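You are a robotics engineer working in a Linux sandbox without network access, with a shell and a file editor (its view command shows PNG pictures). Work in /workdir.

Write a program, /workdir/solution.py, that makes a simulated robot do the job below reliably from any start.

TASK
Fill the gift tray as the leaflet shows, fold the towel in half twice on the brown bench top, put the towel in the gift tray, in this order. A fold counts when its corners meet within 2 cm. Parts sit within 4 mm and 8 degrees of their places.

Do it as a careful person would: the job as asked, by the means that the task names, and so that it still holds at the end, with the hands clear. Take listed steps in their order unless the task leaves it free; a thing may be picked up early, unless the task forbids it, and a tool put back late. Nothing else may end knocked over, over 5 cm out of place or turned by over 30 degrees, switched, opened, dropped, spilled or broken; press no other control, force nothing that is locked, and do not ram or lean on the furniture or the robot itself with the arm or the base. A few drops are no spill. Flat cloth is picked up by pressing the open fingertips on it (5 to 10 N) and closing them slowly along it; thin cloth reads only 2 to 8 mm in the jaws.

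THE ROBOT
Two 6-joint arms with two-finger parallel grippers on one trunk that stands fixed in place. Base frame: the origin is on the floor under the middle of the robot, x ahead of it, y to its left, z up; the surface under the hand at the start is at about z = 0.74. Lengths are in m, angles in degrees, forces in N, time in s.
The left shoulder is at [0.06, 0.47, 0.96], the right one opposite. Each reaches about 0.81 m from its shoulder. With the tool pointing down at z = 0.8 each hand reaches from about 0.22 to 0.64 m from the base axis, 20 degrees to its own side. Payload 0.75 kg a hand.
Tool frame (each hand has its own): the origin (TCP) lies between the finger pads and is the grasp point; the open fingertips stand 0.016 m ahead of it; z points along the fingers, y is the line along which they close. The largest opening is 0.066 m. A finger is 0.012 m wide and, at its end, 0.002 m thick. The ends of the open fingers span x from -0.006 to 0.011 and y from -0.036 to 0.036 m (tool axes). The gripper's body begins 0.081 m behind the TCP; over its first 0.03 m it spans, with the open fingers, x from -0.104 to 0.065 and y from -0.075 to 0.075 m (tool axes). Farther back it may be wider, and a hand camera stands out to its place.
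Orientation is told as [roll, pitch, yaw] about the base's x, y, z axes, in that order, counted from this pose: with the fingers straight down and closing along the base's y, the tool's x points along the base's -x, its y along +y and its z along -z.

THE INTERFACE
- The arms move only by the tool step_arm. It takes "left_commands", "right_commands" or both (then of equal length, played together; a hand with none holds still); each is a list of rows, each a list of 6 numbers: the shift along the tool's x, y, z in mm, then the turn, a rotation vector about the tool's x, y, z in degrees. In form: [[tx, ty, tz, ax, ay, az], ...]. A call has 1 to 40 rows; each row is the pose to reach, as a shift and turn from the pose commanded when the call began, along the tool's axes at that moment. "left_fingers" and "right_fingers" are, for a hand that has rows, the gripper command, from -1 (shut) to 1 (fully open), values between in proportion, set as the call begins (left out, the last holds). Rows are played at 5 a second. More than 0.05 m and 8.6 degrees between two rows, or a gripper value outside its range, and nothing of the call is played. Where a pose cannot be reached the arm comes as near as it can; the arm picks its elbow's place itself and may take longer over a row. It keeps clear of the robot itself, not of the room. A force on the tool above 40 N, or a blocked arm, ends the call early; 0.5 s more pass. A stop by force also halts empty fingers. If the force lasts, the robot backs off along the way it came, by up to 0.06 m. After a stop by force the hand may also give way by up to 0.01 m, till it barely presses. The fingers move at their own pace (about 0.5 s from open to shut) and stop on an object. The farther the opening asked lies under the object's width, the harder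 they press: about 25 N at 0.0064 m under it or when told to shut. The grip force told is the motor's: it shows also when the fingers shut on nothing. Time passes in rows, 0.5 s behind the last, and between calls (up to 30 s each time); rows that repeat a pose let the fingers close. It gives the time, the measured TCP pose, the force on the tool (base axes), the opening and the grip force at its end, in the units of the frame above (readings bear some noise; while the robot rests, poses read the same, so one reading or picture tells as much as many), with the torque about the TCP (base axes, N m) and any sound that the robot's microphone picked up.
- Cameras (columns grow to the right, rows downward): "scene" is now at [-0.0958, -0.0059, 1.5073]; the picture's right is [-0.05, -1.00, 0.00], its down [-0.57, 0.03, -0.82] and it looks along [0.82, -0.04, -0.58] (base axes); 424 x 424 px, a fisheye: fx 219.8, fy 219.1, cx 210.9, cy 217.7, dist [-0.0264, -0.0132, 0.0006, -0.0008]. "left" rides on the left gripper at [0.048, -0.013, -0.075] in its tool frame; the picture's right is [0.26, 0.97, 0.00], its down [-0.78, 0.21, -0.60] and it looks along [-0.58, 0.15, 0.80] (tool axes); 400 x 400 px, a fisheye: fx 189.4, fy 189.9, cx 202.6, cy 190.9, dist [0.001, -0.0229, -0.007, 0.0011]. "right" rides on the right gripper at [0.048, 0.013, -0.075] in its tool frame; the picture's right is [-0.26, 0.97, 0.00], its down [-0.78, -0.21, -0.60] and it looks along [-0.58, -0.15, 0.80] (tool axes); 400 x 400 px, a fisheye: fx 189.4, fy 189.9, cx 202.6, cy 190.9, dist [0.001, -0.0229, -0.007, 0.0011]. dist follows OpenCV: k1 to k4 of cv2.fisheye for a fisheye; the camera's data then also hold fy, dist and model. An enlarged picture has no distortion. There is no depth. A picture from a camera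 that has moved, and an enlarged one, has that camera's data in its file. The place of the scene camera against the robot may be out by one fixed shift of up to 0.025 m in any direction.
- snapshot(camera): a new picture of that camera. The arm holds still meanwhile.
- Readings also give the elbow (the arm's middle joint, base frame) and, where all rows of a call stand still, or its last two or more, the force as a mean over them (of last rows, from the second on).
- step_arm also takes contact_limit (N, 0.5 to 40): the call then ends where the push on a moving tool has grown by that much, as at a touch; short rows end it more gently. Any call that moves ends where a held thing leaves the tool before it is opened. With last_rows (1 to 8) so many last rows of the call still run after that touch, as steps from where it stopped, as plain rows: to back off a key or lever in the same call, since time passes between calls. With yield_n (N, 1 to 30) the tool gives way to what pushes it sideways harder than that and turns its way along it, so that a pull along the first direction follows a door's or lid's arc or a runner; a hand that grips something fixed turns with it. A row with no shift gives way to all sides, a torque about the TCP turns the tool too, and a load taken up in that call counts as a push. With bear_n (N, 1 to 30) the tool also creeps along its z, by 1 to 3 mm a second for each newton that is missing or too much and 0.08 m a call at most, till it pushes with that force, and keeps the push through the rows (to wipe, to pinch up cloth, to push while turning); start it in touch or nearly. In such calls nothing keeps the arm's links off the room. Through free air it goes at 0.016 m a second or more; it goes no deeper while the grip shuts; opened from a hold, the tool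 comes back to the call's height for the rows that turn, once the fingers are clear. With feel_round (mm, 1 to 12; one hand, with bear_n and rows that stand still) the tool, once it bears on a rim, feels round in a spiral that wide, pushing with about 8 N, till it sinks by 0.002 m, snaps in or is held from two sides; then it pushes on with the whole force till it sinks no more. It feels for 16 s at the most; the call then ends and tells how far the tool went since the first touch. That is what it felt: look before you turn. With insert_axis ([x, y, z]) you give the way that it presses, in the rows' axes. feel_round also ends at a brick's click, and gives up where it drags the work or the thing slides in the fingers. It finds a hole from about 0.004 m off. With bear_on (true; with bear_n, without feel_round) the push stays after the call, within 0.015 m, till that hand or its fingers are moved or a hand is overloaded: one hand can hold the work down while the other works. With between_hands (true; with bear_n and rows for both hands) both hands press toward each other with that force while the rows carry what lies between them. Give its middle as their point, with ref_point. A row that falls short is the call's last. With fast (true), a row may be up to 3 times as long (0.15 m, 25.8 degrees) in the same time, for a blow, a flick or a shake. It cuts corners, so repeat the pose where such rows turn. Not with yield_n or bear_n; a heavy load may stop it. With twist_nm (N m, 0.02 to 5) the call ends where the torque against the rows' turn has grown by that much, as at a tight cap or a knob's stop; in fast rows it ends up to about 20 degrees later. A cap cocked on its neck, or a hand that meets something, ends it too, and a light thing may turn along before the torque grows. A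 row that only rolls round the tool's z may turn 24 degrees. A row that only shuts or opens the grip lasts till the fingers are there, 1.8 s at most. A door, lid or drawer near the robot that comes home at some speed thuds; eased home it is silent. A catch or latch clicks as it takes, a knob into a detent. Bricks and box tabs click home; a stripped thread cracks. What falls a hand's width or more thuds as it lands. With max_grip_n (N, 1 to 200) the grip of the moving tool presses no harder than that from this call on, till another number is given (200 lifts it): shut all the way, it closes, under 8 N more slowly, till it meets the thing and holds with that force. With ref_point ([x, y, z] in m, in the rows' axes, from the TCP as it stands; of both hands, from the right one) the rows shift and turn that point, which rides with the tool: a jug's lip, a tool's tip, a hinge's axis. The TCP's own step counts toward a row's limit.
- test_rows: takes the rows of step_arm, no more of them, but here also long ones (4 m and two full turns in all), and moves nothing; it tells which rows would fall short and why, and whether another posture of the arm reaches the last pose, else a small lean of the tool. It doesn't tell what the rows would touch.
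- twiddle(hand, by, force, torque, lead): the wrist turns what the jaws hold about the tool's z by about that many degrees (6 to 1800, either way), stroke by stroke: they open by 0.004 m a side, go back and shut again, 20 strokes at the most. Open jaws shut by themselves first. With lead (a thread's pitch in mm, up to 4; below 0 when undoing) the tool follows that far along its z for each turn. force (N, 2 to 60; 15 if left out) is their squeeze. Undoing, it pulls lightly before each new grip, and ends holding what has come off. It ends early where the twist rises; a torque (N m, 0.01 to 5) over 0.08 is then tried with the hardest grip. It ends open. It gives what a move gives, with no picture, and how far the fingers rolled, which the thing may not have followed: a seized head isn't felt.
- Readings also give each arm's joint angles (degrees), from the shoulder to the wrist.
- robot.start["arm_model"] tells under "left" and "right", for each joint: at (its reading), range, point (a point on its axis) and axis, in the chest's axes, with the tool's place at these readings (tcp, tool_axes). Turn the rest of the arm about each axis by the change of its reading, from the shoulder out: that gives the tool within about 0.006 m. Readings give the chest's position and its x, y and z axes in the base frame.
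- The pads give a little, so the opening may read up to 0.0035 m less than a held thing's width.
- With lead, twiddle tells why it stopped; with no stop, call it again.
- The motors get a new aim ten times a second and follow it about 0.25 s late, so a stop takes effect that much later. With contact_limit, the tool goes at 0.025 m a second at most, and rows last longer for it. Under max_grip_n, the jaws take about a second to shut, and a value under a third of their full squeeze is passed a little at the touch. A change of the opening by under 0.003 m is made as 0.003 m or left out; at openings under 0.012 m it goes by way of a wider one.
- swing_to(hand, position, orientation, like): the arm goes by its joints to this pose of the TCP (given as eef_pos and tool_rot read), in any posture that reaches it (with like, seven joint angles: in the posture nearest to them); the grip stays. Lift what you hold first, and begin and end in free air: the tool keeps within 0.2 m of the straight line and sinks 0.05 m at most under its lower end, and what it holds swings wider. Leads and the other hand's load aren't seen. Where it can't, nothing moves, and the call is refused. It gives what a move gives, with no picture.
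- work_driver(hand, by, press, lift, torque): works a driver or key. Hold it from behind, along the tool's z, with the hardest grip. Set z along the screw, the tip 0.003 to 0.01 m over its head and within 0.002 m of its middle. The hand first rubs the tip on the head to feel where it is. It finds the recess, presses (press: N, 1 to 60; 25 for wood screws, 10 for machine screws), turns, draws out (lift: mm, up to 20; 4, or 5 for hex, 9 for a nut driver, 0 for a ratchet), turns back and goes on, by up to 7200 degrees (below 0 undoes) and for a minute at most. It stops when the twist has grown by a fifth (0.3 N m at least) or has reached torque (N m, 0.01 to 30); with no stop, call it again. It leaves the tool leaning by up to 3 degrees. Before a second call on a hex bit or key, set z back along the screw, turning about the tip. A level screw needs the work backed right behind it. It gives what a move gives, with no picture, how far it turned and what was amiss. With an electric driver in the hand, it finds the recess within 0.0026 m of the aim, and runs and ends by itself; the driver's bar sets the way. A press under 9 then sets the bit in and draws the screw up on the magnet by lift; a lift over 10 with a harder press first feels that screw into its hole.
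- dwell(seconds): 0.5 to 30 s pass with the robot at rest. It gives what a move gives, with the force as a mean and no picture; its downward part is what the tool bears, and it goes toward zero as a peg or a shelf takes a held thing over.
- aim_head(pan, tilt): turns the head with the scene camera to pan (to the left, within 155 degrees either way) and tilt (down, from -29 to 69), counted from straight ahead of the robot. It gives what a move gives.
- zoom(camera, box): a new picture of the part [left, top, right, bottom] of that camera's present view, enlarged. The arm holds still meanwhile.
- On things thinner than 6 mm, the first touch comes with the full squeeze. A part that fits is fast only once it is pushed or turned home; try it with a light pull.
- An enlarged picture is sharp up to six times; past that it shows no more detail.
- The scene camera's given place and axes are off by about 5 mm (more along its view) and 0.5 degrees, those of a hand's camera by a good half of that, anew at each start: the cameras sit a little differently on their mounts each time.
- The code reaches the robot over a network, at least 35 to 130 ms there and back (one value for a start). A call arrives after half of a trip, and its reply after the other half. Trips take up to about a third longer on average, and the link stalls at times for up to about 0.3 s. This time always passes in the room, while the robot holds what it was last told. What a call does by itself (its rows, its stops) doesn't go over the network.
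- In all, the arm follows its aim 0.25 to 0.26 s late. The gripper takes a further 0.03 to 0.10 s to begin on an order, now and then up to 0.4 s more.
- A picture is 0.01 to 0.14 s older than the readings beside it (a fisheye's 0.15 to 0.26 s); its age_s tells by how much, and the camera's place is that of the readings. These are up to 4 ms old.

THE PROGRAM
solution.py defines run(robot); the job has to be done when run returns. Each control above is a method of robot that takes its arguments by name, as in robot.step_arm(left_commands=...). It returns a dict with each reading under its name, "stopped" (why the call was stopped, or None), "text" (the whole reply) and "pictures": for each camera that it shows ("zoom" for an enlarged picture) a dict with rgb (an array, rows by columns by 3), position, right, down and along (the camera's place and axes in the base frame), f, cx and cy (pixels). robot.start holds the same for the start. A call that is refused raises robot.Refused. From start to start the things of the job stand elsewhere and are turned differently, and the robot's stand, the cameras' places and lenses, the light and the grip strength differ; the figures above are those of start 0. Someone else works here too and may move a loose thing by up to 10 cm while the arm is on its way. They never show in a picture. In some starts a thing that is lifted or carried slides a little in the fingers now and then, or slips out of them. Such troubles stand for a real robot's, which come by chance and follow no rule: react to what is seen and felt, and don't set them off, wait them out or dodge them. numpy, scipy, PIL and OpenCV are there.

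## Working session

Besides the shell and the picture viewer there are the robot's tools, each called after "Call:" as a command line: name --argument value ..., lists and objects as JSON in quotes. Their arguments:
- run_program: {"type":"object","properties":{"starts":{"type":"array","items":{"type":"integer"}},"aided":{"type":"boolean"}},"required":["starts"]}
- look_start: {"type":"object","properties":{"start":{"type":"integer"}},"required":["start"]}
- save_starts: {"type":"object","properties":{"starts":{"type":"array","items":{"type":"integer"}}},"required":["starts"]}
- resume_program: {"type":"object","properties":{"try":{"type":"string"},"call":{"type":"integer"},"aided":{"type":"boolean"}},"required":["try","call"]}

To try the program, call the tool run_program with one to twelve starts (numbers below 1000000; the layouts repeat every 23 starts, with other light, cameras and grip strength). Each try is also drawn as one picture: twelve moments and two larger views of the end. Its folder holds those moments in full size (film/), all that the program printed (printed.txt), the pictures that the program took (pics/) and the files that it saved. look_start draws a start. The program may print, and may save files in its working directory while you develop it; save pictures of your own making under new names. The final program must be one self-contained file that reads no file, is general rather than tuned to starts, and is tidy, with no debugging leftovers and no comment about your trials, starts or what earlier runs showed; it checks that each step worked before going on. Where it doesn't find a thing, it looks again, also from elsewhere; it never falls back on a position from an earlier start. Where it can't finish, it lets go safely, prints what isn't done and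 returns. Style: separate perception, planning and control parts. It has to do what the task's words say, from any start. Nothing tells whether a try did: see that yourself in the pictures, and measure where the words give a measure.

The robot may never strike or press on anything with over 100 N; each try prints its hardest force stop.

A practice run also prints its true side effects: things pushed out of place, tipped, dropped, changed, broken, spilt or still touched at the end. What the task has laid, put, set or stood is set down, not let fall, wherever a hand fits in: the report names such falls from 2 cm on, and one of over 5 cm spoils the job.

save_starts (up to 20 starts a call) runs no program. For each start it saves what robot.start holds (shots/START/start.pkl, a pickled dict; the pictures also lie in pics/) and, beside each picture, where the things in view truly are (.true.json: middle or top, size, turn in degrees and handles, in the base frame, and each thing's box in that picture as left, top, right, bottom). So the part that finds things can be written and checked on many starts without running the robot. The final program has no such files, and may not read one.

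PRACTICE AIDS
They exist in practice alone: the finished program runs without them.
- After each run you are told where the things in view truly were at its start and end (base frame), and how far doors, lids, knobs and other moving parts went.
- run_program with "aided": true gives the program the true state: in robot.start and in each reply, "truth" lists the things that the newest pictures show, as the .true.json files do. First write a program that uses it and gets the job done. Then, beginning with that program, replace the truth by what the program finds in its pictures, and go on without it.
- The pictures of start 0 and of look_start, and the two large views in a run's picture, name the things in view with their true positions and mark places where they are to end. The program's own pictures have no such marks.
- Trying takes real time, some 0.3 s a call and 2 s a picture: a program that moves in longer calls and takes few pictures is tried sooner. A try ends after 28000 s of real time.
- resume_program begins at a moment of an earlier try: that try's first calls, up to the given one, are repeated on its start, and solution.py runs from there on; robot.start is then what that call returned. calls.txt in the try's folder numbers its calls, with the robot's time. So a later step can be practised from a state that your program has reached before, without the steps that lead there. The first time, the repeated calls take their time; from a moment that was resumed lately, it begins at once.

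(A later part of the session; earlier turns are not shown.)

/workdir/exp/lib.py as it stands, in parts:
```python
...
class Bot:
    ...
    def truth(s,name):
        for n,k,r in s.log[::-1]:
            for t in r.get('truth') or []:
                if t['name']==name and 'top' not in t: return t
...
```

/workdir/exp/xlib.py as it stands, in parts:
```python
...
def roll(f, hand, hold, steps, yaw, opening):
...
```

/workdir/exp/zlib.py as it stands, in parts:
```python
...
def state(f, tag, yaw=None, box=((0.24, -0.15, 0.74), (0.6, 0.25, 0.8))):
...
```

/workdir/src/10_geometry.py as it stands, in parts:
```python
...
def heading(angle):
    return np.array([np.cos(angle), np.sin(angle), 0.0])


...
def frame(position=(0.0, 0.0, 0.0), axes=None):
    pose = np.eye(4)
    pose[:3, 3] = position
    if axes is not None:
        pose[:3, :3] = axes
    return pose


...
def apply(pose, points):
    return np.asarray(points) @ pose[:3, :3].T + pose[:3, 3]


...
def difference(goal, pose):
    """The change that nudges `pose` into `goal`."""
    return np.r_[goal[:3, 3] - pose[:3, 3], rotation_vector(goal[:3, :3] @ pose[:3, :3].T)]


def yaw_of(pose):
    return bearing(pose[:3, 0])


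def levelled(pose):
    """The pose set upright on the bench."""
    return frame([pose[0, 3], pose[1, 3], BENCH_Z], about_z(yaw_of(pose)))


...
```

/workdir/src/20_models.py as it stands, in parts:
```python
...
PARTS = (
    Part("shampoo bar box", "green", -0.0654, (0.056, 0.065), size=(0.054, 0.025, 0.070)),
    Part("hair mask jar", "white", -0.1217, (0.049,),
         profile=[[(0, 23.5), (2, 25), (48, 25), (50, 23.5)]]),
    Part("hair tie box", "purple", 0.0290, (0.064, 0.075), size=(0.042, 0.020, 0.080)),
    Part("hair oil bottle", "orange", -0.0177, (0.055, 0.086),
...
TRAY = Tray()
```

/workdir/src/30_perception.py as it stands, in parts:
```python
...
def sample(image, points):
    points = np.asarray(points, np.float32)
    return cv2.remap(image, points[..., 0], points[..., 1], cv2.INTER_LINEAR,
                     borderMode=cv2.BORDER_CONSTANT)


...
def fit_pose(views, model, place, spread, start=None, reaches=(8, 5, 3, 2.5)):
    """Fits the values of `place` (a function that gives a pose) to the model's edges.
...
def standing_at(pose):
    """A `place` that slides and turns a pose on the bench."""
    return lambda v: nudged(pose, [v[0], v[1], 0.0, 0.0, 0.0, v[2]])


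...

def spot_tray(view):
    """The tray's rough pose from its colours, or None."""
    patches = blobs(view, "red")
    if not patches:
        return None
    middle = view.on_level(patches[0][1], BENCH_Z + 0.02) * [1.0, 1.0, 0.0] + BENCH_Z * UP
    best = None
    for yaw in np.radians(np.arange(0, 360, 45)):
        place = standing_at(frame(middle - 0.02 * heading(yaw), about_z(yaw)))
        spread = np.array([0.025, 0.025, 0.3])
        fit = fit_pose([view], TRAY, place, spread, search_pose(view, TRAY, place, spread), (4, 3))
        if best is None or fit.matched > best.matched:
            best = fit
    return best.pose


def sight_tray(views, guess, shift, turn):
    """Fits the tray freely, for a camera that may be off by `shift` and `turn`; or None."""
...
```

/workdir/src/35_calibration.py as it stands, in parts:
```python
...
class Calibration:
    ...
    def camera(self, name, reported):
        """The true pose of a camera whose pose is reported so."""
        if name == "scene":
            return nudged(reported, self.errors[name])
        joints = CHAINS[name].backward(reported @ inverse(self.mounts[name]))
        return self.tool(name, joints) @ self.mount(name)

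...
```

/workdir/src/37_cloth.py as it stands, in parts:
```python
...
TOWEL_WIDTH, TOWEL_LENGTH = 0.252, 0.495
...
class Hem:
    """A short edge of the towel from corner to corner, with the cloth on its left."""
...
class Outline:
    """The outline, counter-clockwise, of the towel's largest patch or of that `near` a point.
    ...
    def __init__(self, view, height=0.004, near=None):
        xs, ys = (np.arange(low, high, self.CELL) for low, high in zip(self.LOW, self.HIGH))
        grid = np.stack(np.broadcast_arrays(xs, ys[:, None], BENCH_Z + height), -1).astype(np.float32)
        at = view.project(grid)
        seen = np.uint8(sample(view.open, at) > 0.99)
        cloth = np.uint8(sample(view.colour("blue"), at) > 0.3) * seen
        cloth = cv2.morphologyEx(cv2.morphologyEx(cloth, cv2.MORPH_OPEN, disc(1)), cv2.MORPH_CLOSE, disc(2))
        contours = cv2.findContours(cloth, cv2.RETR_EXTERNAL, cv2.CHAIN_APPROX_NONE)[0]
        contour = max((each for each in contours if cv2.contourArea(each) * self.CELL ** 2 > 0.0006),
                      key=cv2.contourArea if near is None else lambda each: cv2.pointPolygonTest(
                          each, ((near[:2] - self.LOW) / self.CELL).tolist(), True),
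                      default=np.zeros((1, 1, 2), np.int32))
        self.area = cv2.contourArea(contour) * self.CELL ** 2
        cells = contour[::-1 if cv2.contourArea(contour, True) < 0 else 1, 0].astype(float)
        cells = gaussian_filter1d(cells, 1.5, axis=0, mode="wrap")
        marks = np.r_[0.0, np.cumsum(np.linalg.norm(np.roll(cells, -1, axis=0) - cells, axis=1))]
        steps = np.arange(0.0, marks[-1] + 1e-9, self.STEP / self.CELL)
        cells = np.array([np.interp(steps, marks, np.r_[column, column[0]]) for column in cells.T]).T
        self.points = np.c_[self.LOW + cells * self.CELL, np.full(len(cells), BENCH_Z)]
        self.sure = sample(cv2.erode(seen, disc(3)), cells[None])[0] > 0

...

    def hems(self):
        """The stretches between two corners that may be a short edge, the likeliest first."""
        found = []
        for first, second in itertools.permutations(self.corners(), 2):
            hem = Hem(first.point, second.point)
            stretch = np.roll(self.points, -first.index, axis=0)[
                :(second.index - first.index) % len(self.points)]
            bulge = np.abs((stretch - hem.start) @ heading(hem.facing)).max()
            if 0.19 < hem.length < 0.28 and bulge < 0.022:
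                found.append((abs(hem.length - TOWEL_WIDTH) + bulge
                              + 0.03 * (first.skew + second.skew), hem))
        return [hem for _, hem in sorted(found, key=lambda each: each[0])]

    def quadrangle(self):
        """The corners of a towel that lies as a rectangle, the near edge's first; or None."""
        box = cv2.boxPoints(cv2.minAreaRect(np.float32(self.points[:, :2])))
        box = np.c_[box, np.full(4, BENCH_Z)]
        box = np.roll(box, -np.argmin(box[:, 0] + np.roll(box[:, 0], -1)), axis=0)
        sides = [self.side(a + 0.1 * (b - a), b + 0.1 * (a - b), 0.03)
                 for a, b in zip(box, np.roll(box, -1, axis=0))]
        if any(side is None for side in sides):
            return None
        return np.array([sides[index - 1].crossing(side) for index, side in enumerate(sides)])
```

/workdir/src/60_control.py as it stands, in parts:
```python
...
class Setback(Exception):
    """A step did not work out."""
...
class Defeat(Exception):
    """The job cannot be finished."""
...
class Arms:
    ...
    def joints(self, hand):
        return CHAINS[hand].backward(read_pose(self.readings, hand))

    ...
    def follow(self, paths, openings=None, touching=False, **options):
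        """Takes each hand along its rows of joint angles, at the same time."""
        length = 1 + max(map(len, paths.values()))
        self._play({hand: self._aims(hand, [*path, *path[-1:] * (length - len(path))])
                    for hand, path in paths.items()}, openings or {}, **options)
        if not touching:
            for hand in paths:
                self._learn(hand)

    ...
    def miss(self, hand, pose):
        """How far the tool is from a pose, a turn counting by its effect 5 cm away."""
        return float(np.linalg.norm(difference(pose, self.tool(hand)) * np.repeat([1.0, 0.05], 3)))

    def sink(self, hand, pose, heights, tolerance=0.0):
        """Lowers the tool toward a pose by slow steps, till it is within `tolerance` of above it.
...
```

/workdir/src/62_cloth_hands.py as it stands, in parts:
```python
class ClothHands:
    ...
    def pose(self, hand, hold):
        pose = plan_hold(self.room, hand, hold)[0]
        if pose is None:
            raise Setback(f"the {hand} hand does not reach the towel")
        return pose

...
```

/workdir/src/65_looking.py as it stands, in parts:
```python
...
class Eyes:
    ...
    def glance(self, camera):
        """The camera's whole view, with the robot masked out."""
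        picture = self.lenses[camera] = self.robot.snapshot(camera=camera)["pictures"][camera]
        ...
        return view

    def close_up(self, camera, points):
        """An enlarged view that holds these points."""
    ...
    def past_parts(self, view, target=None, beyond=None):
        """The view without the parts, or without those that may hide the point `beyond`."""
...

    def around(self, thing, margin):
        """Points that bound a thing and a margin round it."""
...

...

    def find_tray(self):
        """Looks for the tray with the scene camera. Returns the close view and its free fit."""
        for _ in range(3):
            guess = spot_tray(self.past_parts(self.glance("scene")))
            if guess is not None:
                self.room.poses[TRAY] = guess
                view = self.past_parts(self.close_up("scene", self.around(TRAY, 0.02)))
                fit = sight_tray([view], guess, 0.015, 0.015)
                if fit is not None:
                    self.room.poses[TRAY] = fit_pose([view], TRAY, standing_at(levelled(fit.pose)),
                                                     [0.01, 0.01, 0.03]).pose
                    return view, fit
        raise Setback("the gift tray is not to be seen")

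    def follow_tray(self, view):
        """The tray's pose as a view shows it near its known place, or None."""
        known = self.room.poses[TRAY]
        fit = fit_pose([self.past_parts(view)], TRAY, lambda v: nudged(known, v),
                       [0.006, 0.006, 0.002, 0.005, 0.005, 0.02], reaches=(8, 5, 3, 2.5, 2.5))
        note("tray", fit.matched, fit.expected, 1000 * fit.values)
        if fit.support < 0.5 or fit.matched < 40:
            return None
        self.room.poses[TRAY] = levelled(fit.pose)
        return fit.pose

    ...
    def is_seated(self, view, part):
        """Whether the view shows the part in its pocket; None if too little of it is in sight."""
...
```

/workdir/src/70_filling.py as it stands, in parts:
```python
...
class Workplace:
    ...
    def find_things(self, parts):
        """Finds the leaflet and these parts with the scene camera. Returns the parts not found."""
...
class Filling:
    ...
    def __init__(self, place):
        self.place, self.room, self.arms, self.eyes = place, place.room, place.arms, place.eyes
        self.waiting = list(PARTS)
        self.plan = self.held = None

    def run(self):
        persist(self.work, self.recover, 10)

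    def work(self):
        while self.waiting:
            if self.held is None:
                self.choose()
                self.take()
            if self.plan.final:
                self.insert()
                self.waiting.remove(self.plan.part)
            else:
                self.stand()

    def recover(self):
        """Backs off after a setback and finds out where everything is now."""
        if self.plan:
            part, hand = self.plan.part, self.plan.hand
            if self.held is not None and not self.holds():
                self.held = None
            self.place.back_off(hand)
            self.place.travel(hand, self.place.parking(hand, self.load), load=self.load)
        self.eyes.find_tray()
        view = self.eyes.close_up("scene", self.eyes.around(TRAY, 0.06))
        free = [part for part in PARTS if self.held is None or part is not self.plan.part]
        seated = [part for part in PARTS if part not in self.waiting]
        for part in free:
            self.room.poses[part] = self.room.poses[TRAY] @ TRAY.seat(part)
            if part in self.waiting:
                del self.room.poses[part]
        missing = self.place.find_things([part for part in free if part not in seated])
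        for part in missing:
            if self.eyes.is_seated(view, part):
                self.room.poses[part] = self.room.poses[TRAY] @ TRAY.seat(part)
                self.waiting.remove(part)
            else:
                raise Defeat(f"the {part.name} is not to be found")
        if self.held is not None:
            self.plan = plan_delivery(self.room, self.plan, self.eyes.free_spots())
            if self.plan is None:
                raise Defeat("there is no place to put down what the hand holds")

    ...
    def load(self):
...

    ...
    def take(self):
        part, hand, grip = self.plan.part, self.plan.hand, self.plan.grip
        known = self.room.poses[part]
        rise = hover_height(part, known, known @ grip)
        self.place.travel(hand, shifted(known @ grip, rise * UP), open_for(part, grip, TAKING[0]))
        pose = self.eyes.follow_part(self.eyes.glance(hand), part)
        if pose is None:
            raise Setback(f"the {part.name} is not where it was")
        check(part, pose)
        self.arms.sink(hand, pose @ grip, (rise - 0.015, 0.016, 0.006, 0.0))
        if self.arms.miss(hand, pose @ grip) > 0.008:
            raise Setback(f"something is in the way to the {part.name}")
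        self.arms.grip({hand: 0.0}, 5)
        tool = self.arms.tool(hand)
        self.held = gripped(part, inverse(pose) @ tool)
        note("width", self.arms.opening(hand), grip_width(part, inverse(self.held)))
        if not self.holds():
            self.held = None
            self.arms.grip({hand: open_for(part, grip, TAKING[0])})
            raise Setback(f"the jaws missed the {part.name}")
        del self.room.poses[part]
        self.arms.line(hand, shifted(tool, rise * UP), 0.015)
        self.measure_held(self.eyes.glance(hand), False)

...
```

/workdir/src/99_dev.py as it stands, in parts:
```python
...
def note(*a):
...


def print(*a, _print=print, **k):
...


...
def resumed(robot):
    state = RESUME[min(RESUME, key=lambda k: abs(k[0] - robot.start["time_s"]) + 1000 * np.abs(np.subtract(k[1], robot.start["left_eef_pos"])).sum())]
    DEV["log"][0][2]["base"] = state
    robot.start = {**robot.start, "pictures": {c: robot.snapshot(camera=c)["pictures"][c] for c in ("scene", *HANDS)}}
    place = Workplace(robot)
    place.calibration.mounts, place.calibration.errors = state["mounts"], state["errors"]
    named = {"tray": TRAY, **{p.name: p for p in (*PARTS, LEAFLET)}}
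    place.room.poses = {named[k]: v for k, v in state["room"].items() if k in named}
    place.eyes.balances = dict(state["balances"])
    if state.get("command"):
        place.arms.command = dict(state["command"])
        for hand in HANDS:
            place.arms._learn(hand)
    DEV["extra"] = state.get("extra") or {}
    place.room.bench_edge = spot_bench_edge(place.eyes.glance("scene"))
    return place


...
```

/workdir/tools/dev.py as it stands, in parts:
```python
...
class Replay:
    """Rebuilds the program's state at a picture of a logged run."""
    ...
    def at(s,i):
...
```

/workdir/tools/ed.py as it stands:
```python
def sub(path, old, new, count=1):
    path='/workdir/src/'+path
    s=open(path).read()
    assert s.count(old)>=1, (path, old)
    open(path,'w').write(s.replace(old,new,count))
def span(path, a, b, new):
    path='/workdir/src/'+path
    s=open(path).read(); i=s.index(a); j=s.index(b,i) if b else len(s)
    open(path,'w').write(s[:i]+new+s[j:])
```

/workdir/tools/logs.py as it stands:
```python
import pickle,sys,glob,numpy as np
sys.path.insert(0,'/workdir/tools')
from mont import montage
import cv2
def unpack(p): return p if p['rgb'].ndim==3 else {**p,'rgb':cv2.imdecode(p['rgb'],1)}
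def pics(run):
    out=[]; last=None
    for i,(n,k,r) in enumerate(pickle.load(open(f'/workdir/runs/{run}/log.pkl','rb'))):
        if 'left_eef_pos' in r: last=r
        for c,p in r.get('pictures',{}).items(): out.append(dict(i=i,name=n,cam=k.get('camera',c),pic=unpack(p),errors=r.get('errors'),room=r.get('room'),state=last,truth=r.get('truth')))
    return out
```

```bash
cd /workdir && cat > /tmp/t2.py <<'EOF'
import pickle, numpy as np
np.set_printoptions(precision=4,suppress=True,linewidth=170)
L=pickle.load(open('/workdir/runs/069_start1/log.pkl','rb'))
for i in (35,36,37,38,50,51,52,115,116,117,118,128,129,130):
    n,kw,r=L[i]
    rows=kw.get('left_commands')
    print(i,n,r.get('time_s'),r.get('left_eef_pos'),r.get('left_joint angles'),r.get('stopped'),rows and len(rows), rows and np.round(np.linalg.norm(np.diff(np.array(rows)[-5:,:3],axis=0),axis=1),1), [(c,p.get('age_s'),np.array(p['position'])) for c,p in r['pictures'].items()])
print(L[116][2]['text'][-400:])
EOF
python3 /tmp/t2.py; sed -n 63,110p src/50_planning.py
```

```text
35 snapshot None None None None None None [('scene', 0.168, array([-0.1117, -0.0001,  1.4802]))]
36 step_arm 92.0 [0.4822, 0.1056, 0.8568] [44.0, 43.6, 0.0, 62.3, -9.6, 69.0, 46.7] None 37 [27.5 17.2  9.3  0. ] []
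37 snapshot None None None None None None [('left', 0.243, array([0.4223, 0.0895, 0.9218]))]
38 step_arm 94.3 [0.5019, 0.0914, 0.8466] [43.8, 50.5, 0.0, 51.5, -9.9, 72.9, 50.0] None 7 [6.3 4.2 2.1 0. ] []
50 step_arm 120.9 [0.487, 0.1044, 0.8537] [43.8, 44.9, 0.0, 60.7, -9.8, 69.4, 46.9] None 33 [12.2 11.1 10.6  0. ] []
51 snapshot None None None None None None [('left', 0.243, array([0.4272, 0.0876, 0.9184]))]
52 step_arm 123.1 [0.4902, 0.1021, 0.8386] [44.0, 46.9, 0.0, 59.9, -10.6, 68.2, 48.1] None 7 [3.9 2.6 1.3 0. ] []
115 step_arm 254.2 [0.2705, 0.6022, 1.0665] [-33.1, -17.3, 0.0, 107.0, 1.3, 95.8, -30.4] None None None []
116 step_arm 262.8 [0.6076, 0.0814, 0.8959] [36.9, 48.8, 0.0, 51.2, -7.0, 46.4, 13.9] None 39 [28.8 20.   8.9  0. ] []
117 snapshot None None None None None None [('left', 0.235, array([0.5294, 0.1072, 0.9308]))]
118 step_arm 264.4 [0.607, 0.0801, 0.9256] [36.8, 47.7, 0.0, 47.5, -6.0, 51.1, 12.7] None 4 [17.   8.5  0. ] []
128 step_arm 285.1 [0.6106, 0.0791, 0.897] [36.8, 49.4, 0.0, 49.9, -6.8, 46.5, 13.9] None 38 [33.2 30.  12.5  0. ] []
129 snapshot None None None None None None [('left', 0.223, array([0.532 , 0.1046, 0.9313]))]
130 step_arm 286.7 [0.6104, 0.0784, 0.9242] [36.8, 48.7, 0.0, 46.0, -6.1, 51.3, 13.0] None 4 [16.5  8.3  0. ] []
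ght_force: [4.9, -3.3, 2.0]
right_torque: [-0.07, 0.03, -0.01]
right_width: 0.0342
right_grasp_force: 0.1
right_joint angles: [-34.4, -18.7, 0.0, 109.2, -3.0, 87.6, -39.5]
right_elbow: [0.0269, -0.4471, 1.263]
left joints allow a turn about the tool's z of: [190.0, -160.0]
chest position: [0.0, -0.0, 0.96]
chest axes: [[1.0, 0.0, 0.0], [0.0, 1.0, 0.0], [0.0, 0.0, 1.0]]
head pan, tilt: [-0.1, 50.1]
def joint_line(hand, start, end, step=ROW_STEP):
    """Rows of joint angles that sweep from one posture to another."""
    poses = [CHAINS[hand].forward(start + share * (end - start)) for share in np.linspace(0, 1, 9)]
    moves = np.array([difference(b, a) for a, b in itertools.pairwise(poses)])
    count = 8 * 1.6 * max(np.linalg.norm(moves[:, :3], axis=1).max() / (1.4 * step),
                          np.linalg.norm(moves[:, 3:], axis=1).max() / ROW_TURN)
    return [start + share * (end - start) for share in eased(max(1, int(np.ceil(count))))]


def pose_line(start, end, step=ROW_STEP):
    """Tool poses along the straight line from one to another."""
    change = difference(end, start)
    count = 1.6 * max(np.linalg.norm(change[:3]) / (1.4 * step), np.linalg.norm(change[3:]) / ROW_TURN)
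    return [nudged(start, share * change) for share in eased(max(1, int(np.ceil(count))))]


def plan_travel(room, hand, start, end, shape, without=()):
    """Rows of joint angles from one posture to another that keep clear of things, or None."""
    chain = CHAINS[hand]

    def raised(joints, lift, pull):
        pose = chain.forward(joints)
        inward = unit((chain.shoulder - pose[:3, 3]) * [1.0, 1.0, 0.0])
        return chain.limited(chain.backward(shifted(pose, lift * UP + pull * inward)))

    def gap(joints):
        return room.arm_gap(hand, joints, shape, without)

    level = max(chain.forward(start)[2, 3], chain.forward(end)[2, 3])
    ends = gap(start), gap(end)
    best, best_lack = None, 0.008
    for lift, pull in ((None, 0.0), (0.0, 0.0), (0.04, 0.0), (0.08, 0.0), (0.08, 0.06),
                       (0.13, 0.03), (0.13, 0.12), (0.2, 0.1)):
        vias = [] if lift is None else [
            raised(joints, level + lift - chain.forward(joints)[2, 3], pull)
            for joints in (start, end)]
        rows = [row for a, b in itertools.pairwise([start, *vias, end])
                for row in joint_line(hand, a, b)]
        tips = np.array([chain.forward(row)[:3, 3] for row in rows])
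        wanted = np.min([np.full(len(rows), 0.03)] + [
            least - 0.001 + 0.15 * np.linalg.norm(tips - chain.forward(joints)[:3, 3], axis=1)
            for least, joints in zip(ends, (start, end))], axis=0)
        lack = max(need - gap(row) for need, row in zip(wanted, rows))
        if lack <= 0:
            return rows
        if lack < best_lack:
            best, best_lack = rows, lack
    return best
```

```bash
cd /workdir && cp -r src src_bak_ctx8 && grep -n "class View" -A62 src/30_perception.py | grep -n "def \|self\.[a-z_]* =" ; sed -n 13,26p src/50_planning.py; grep -n "poses\[TRAY\] =" src/*.py; grep -n "def sample" -A8 src/30_perception.py
```

```text
4:45-    def __init__(self, picture, pose, balance=None):
5:46-        self.pose, self.reported = pose, reported_pose(picture)
6:47-        self.focal = np.array([picture["f"], picture.get("fy", picture["f"])], float)
7:48-        self.centre = np.array([picture["cx"], picture["cy"]], float)
8:49-        self.lens = np.array(picture["dist"]) if picture.get("model") == "fisheye" else None
10:51-        self.size = np.array(raw.shape[1::-1])
11:52-        self.open = np.ones(raw.shape[:2], np.float32)
16:57-        self.balance = self._bench_colour(raw, balance)
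17:58-        self.rgb = raw * (BENCH_COLOUR / self.balance)
18:59-        self.light = cv2.GaussianBlur((np.asarray(picture["rgb"], np.float32)
20:61-        self._colours = {}
22:63-    def _bench_colour(self, raw, known):
33:74-    def eye(self):
36:77-    def pixels(self, local):
46:87-    def project(self, points):
49:90-    def rays(self, pixels):
60:101-    def on_level(self, pixels, z):
class Room:
    """What stands on the bench, and how far an arm stays from it."""

    def __init__(self, calibration):
        self.calibration = calibration
        self.poses, self.bench_edge = {}, 0.2

    def changed(self, poses):
        """This room with some things moved, or gone where their pose is None."""
        room = copy.copy(self)
        room.poses = {thing: pose for thing, pose in {**self.poses, **poses}.items()
                      if pose is not None}
        return room

src/65_looking.py:81:                self.room.poses[TRAY] = guess
src/65_looking.py:85:                    self.room.poses[TRAY] = fit_pose([view], TRAY, standing_at(levelled(fit.pose)),
src/65_looking.py:98:        self.room.poses[TRAY] = levelled(fit.pose)
src/70_filling.py:96:        self.room.poses[TRAY] = self.calibration.tray
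19:def sample(image, points):
20-    points = np.asarray(points, np.float32)
21-    return cv2.remap(image, points[..., 0], points[..., 1], cv2.INTER_LINEAR,
22-                     borderMode=cv2.BORDER_CONSTANT)
23-
24-
25-def running_mean(profiles, offset):
26-    """The mean over a short stretch that lies `offset` steps further along each profile."""
27-    size = abs(offset) + 3
```

```bash
cd /workdir && sed -n 45,62p src/30_perception.py && python3 - <<'EOF'
exec(open('tools/ed.py').read())
sub('50_planning.py','''        self.poses, self.bench_edge = {}, 0.2
''','''        self.poses, self.seated, self.bench_edge = {}, [], 0.2

    def put_tray(self, pose):
        """Puts the tray, with the parts that sit in it, at a pose."""
        self.poses.update({TRAY: pose}, **{})
        self.poses.update({part: pose @ TRAY.seat(part) for part in self.seated})

    def seat(self, part):
        self.seated.append(part)
        self.put_tray(self.poses[TRAY])
''')
sub('50_planning.py','''        self.poses.update({TRAY: pose}, **{})
        self.poses.update({part: pose @ TRAY.seat(part) for part in self.seated})
''','''        self.poses.update({TRAY: pose, **{part: pose @ TRAY.seat(part) for part in self.seated}})
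''')
sub('30_perception.py','''def spot_tray(view):
    """The tray's rough pose from its colours, or None."""''','''def spot_tray(view, yaws):
    """The tray's rough pose from its colours, turned about as one of `yaws`; or None."""''')
sub('30_perception.py','''    for yaw in np.radians(np.arange(0, 360, 45)):
        place = standing_at(frame(middle''','''    for yaw in yaws:
        place = standing_at(frame(middle''')
span('65_looking.py','    def find_tray(self):','    def follow_tray(','''    def tray_guesses(self):
        """Where the tray may be: as it was, shifted, or shifted and turned."""
        known = self.room.poses.get(TRAY)
        if known is not None:
            yield known
            yield spot_tray(self.glance("scene"), yaw_of(known) + np.array([-0.3, 0.0, 0.3]))
        for offset in (0, 15, 30):
            yield spot_tray(self.glance("scene"), np.radians(np.arange(offset, 360, 45)))

    def find_tray(self):
        """Looks for the tray with the scene camera. Returns the close view and its free fit."""
        known = self.room.poses.get(TRAY)
        for guess in self.tray_guesses():
            if guess is not None:
                self.room.put_tray(guess)
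                view = self.past_parts(self.close_up("scene", self.around(TRAY, 0.02)))
                fit = sight_tray([view], guess, 0.015, 0.015)
                note("find tray", fit and (fit.matched, fit.expected, fit.values * 1000))
                if fit is not None:
                    self.room.put_tray(fit_pose([view], TRAY, standing_at(levelled(fit.pose)),
                                                [0.01, 0.01, 0.03]).pose)
                    return view, fit
        if known is not None:
            self.room.put_tray(known)
        raise Setback("the gift tray is not to be seen")

''')
sub('65_looking.py','self.room.poses[TRAY] = levelled(fit.pose)','self.room.put_tray(levelled(fit.pose))')
sub('70_filling.py','self.room.poses[TRAY] = self.calibration.tray','self.room.put_tray(self.calibration.tray)')
sub('70_filling.py','''        self.waiting = list(PARTS)
        self.plan = self.held = None
''','''        self.plan = self.held = None

    @property
    def waiting(self):
        return [part for part in PARTS if part not in self.room.seated]
''')
sub('70_filling.py','self.waiting.remove(self.plan.part)','self.room.seat(self.plan.part)')
span('70_filling.py','        free = [part for part in PARTS if self.held is None','        if self.held is not None:\n            self.plan = plan_delivery','''        loose = [part for part in self.waiting if self.held is None or part is not self.plan.part]
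        for part in self.place.find_things(loose):
            if not self.eyes.is_seated(view, part):
                raise Defeat(f"the {part.name} is not to be found")
            self.room.seat(part)
''')
sub('70_filling.py','''        if self.arms.miss(hand, pose @ grip) > 0.008:
''','''        if self.arms.miss(hand, pose @ grip) > 0.005:
            self.arms.sink(hand, pose @ grip, (0.0,))
        if self.arms.miss(hand, pose @ grip) > 0.009:
''')
sub('60_control.py','''        """Takes each hand along its rows of joint angles, at the same time."""
        length = 1 + max(map(len, paths.values()))
''','''        """Takes each hand along its rows of joint angles, at the same time, and lets it settle."""
        swift = any(np.abs(path[-1] - [self.joints(hand), *path][-4:][0]).max() > 0.05
                    for hand, path in paths.items())
        length = max(map(len, paths.values())) + (3 if swift else 1)
''')
sub('99_dev.py','''    place.eyes.balances = dict(state["balances"])
''','''    place.eyes.balances = dict(state["balances"])
    place.room.seated = [p for p in PARTS if p in place.room.poses and np.linalg.norm(difference(place.room.poses[p], place.room.poses[TRAY] @ TRAY.seat(p))[:3]) < 0.015]
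''')
EOF
grep -n "waiting" src/*.py | head -20; grep -n "def plan_next" -A30 src/50_planning.py
```

```text
    def __init__(self, picture, pose, balance=None):
        self.pose, self.reported = pose, reported_pose(picture)
        self.focal = np.array([picture["f"], picture.get("fy", picture["f"])], float)
        self.centre = np.array([picture["cx"], picture["cy"]], float)
        self.lens = np.array(picture["dist"]) if picture.get("model") == "fisheye" else None
        raw = cv2.GaussianBlur(np.asarray(picture["rgb"], np.float32), (0, 0), 0.7)
        self.size = np.array(raw.shape[1::-1])
        self.open = np.ones(raw.shape[:2], np.float32)
        if self.lens is not None:
            rows, columns = np.indices(raw.shape[:2])
            self.open[np.hypot(columns - self.centre[0], rows - self.centre[1])
                      > 0.96 * self.focal[0]] = 0.0
        self.balance = self._bench_colour(raw, balance)
        self.rgb = raw * (BENCH_COLOUR / self.balance)
        self.light = cv2.GaussianBlur((np.asarray(picture["rgb"], np.float32)
                                       * (BENCH_COLOUR / self.balance)) ** 2.2, (0, 0), 0.7)
        self._colours = {}

src/50_planning.py:283:def plan_next(room, waiting, spots):
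src/50_planning.py:285:    seats = {part: room.poses[TRAY] @ TRAY.seat(part) for part in waiting}
src/50_planning.py:286:    later = {part: room.changed({other: seats[other] for other in waiting[:index]})
src/50_planning.py:287:             for index, part in enumerate(waiting)}
src/50_planning.py:288:    direct = {part: plan_insertion(later[part], part) for part in waiting}
src/50_planning.py:289:    awkward = [part for part in waiting if direct[part] is None or direct[part].cost > 3.0]
src/50_planning.py:295:        if direct[part] or part is not waiting[0] and plan_relay(later[part], part, spots):
src/50_planning.py:297:        others = sorted((other for other in waiting if other is not part), key=lambda other:
src/50_planning.py:304:    return direct[waiting[0]]
src/70_filling.py:134:    def waiting(self):
src/70_filling.py:141:        while self.waiting:
src/70_filling.py:161:        loose = [part for part in self.waiting if self.held is None or part is not self.plan.part]
src/70_filling.py:180:        self.plan = plan_next(self.room, self.waiting, self.eyes.free_spots())
src/70_filling.py:182:            raise Setback(f"the {self.waiting[0].name} is out of reach")
283:def plan_next(room, waiting, spots):
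284-    """The next transfer. Parts that will be hard to reach in their turn are moved closer first."""
285-    seats = {part: room.poses[TRAY] @ TRAY.seat(part) for part in waiting}
286-    later = {part: room.changed({other: seats[other] for other in waiting[:index]})
287-             for index, part in enumerate(waiting)}
288-    direct = {part: plan_insertion(later[part], part) for part in waiting}
289-    awkward = [part for part in waiting if direct[part] is None or direct[part].cost > 3.0]
290-    for part in awkward:
291-        relay = plan_relay(room, part, spots)
292-        if relay and (direct[part] is None or relay.cost < direct[part].cost - 0.5):
293-            return relay
294-    for part in awkward:
295-        if direct[part] or part is not waiting[0] and plan_relay(later[part], part, spots):
296-            continue
297-        others = sorted((other for other in waiting if other is not part), key=lambda other:
298-                        np.linalg.norm((room.poses[other] - room.poses[part])[:3, 3]))
299-        for blockers in (*itertools.combinations(others[:4], 1), *itertools.combinations(others[:4], 2)):
300-            if plan_relay(room.changed(dict.fromkeys(blockers)), part, spots):
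301-                for blocker in blockers:
302-                    if relay := plan_relay(room, blocker, spots):
303-                        return relay
304-    return direct[waiting[0]]
```

```bash
cd /workdir && python3 - <<'EOF'
exec(open('tools/ed.py').read())
sub('37_cloth.py','''        self.area = cv2.contourArea(contour) * self.CELL ** 2
''','''        self.area = cv2.contourArea(contour) * self.CELL ** 2
        shade = cv2.GaussianBlur(np.log(sample(view.rgb.sum(2), at) + 0.01), (0, 0), 2.0)
        self.relief = np.hypot(*np.gradient(shade)) / self.CELL
''')
span('37_cloth.py','    def hems(self):','    def quadrangle(self):','''    def roughness(self, points):
        """How steeply the cloth's shading changes at these points, which tells of creases."""
        return float(sample(self.relief, ((points[:, :2] - self.LOW) / self.CELL)[None]).mean())

    def hems(self, whole=True):
        """The stretches that may be a short edge with flat cloth behind it, the likeliest first.

        Each begins at a corner. Unless it is to be `whole`, the corner at its end may be tucked in.
        """
        found, corners = [], self.corners()
        for first in corners:
            ahead = np.roll(self.points, -first.index, axis=0)
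            ends = [(each.point, (each.index - first.index) % len(ahead), 0.03 * each.skew) for each in corners]
            ends += [(point, 85, 0.04) for point in ahead[85:86] if not whole]
            for end, count, doubt in ends:
                hem = Hem(first.point, end)
                if (0.19 if whole else 0.16) < hem.length < 0.28:
                    bulge = np.abs((ahead[:count] - hem.start) @ heading(hem.facing)).max()
                    rough = self.roughness(apply(hem.site, list(itertools.product(
                        np.linspace(0.02, 0.05, 7), np.linspace(-0.4, 0.4, 40) * hem.length, [0.0]))))
                    note("hem?", (hem.start[:2] * 1000).round(), round(hem.length, 3), round(np.degrees(hem.facing)), "bulge", bulge, "rough", rough, "skew", first.skew, doubt)
                    if bulge < 0.022:
                        found.append((0.3 * abs(hem.length - TOWEL_WIDTH) + bulge + 0.03 * first.skew
                                      + doubt + 0.02 * rough, hem))
        return [hem for _, hem in sorted(found, key=lambda each: each[0])]

''')
EOF
cat > /tmp/t4.py <<'EOF'
exec(open('/workdir/tools/dev.py').read())
_n=note
def note(*a):
    if a[0]=='hem?' and a[5]<0.022: _n(*a)
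for k,i in ((0,230),(10,228),(12,224),(13,229),(16,220),(18,233),(21,281),(3,207),(4,223),(6,181),(8,195)):
    R=Replay(f'069_start{k}'); v=R.at(i); o=Outline(v); print(k, (np.array(R.truth['towel']['own_corners'])[:,:2]*1000).astype(int).tolist())
    h=o.hems(False); print('  ->',h and ((h[0].start[:2]*1000).round(), round(h[0].length,3), round(np.degrees(h[0].facing))))
EOF
python3 /tmp/t4.py
```

```text
0 [[282, 316], [403, 266], [572, 179], [341, 88]]
     hem? [284. 323.] 0.24 14 bulge 0.0169 rough 12.881 skew 0.0657 0.0006
     hem? [342.  90.] 0.25 111 bulge 0.0102 rough 3.3165 skew 0.0211 0.0039
     hem? [342.  90.] 0.17 109 bulge 0.0044 rough 2.6983 skew 0.0211 0.04
  -> (array([342.,  90.]), 0.25, 111)
10 [[275, 381], [384, 295], [523, 168], [274, 146]]
     hem? [272. 380.] 0.235 0 bulge 0.0195 rough 17.7082 skew 0.0492 0.0061
     hem? [272. 380.] 0.161 -1 bulge 0.0209 rough 24.3577 skew 0.0492 0.04
     hem? [274. 145.] 0.25 95 bulge 0.0157 rough 3.48 skew 0.2018 0.0038
     hem? [274. 145.] 0.168 91 bulge 0.0077 rough 2.6945 skew 0.2018 0.04
  -> (array([274., 145.]), 0.25, 95)
12 [[257, 470], [342, 371], [459, 218], [216, 231]]
     hem? [445. 382.] 0.165 -131 bulge 0.0184 rough 20.1583 skew 0.088 0.0122
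     hem? [255. 476.] 0.246 -9 bulge 0.021 rough 23.3379 skew 0.1948 0.0038
     hem? [217. 233.] 0.244 87 bulge 0.0082 rough 4.6421 skew 0.1269 0.0033
     hem? [217. 233.] 0.168 86 bulge 0.0054 rough 3.5248 skew 0.1269 0.04
  -> (array([217., 233.]), 0.244, 87)
13 [[465, 442], [545, 336], [659, 185], [413, 217]]
     hem? [412. 218.] 0.249 83 bulge 0.0136 rough 3.3808 skew 0.1378 0.0045
     hem? [412. 218.] 0.17 80 bulge 0.0085 rough 2.2958 skew 0.1378 0.04
  -> (array([412., 218.]), 0.249, 83)
16 [[350, 345], [478, 296], [623, 212], [414, 121]]
     hem? [416. 121.] 0.169 108 bulge 0.0051 rough 2.0493 skew 0.071 0.04
  -> (array([416., 121.]), 0.169, 108)
18 [[255, 351], [360, 293], [505, 228], [316, 116]]
     hem? [245. 325.] 0.217 18 bulge 0.021 rough 16.7476 skew 0.5381 0.0034
     hem? [312. 118.] 0.236 116 bulge 0.0069 rough 2.7809 skew 0.1148 0.0123
     hem? [312. 118.] 0.17 116 bulge 0.0064 rough 2.7009 skew 0.1148 0.04
  -> (array([312., 118.]), 0.236, 116)
21 [[353, 523], [425, 412], [507, 255], [285, 289]]
     hem? [343. 522.] 0.242 -15 bulge 0.01 rough 17.7954 skew 0.0295 0.0011
     hem? [280. 288.] 0.242 83 bulge 0.0082 rough 2.8621 skew 0.0365 0.0039
     hem? [280. 288.] 0.169 80 bulge 0.0035 rough 2.1343 skew 0.0365 0.04
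  -> (array([280., 288.]), 0.242, 83)
3 [[343, 429], [461, 357], [618, 245], [375, 184]]
     hem? [373. 186.] 0.252 104 bulge 0.0119 rough 3.6225 skew 0.0451 0.0073
     hem? [373. 186.] 0.167 101 bulge 0.0048 rough 2.8231 skew 0.0451 0.04
  -> (array([373., 186.]), 0.252, 104)
4 [[314, 411], [417, 326], [562, 206], [317, 168]]
     hem? [552. 292.] 0.216 -129 bulge 0.021 rough 24.6793 skew 0.1326 0.0079
     hem? [314. 410.] 0.244 1 bulge 0.016 rough 24.4069 skew 0.2822 0.0033
     hem? [320. 166.] 0.249 99 bulge 0.0128 rough 3.1805 skew 0.1102 0.0012
     hem? [320. 166.] 0.167 96 bulge 0.0075 rough 2.6003 skew 0.1102 0.04
  -> (array([320., 166.]), 0.249, 99)
6 [[261, 330], [369, 286], [527, 227], [339, 105]]
     hem? [337. 105.] 0.171 117 bulge 0.005 rough 2.2577 skew 0.0457 0.04
  -> (array([337., 105.]), 0.171, 117)
8 [[380, 271], [486, 183], [594, 53], [385, 18]]
     hem? [582. 189.] 0.16 -126 bulge 0.0176 rough 39.625 skew 0.5928 0.0095
     hem? [378. 271.] 0.255 1 bulge 0.0212 rough 19.6001 skew 0.2105 0.0029
     hem? [384.  16.] 0.236 97 bulge 0.0031 rough 2.0781 skew 0.0972 0.0055
     hem? [384.  16.] 0.168 98 bulge 0.0032 rough 2.0107 skew 0.0972 0.04
  -> (array([384.,  16.]), 0.236, 97)
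```

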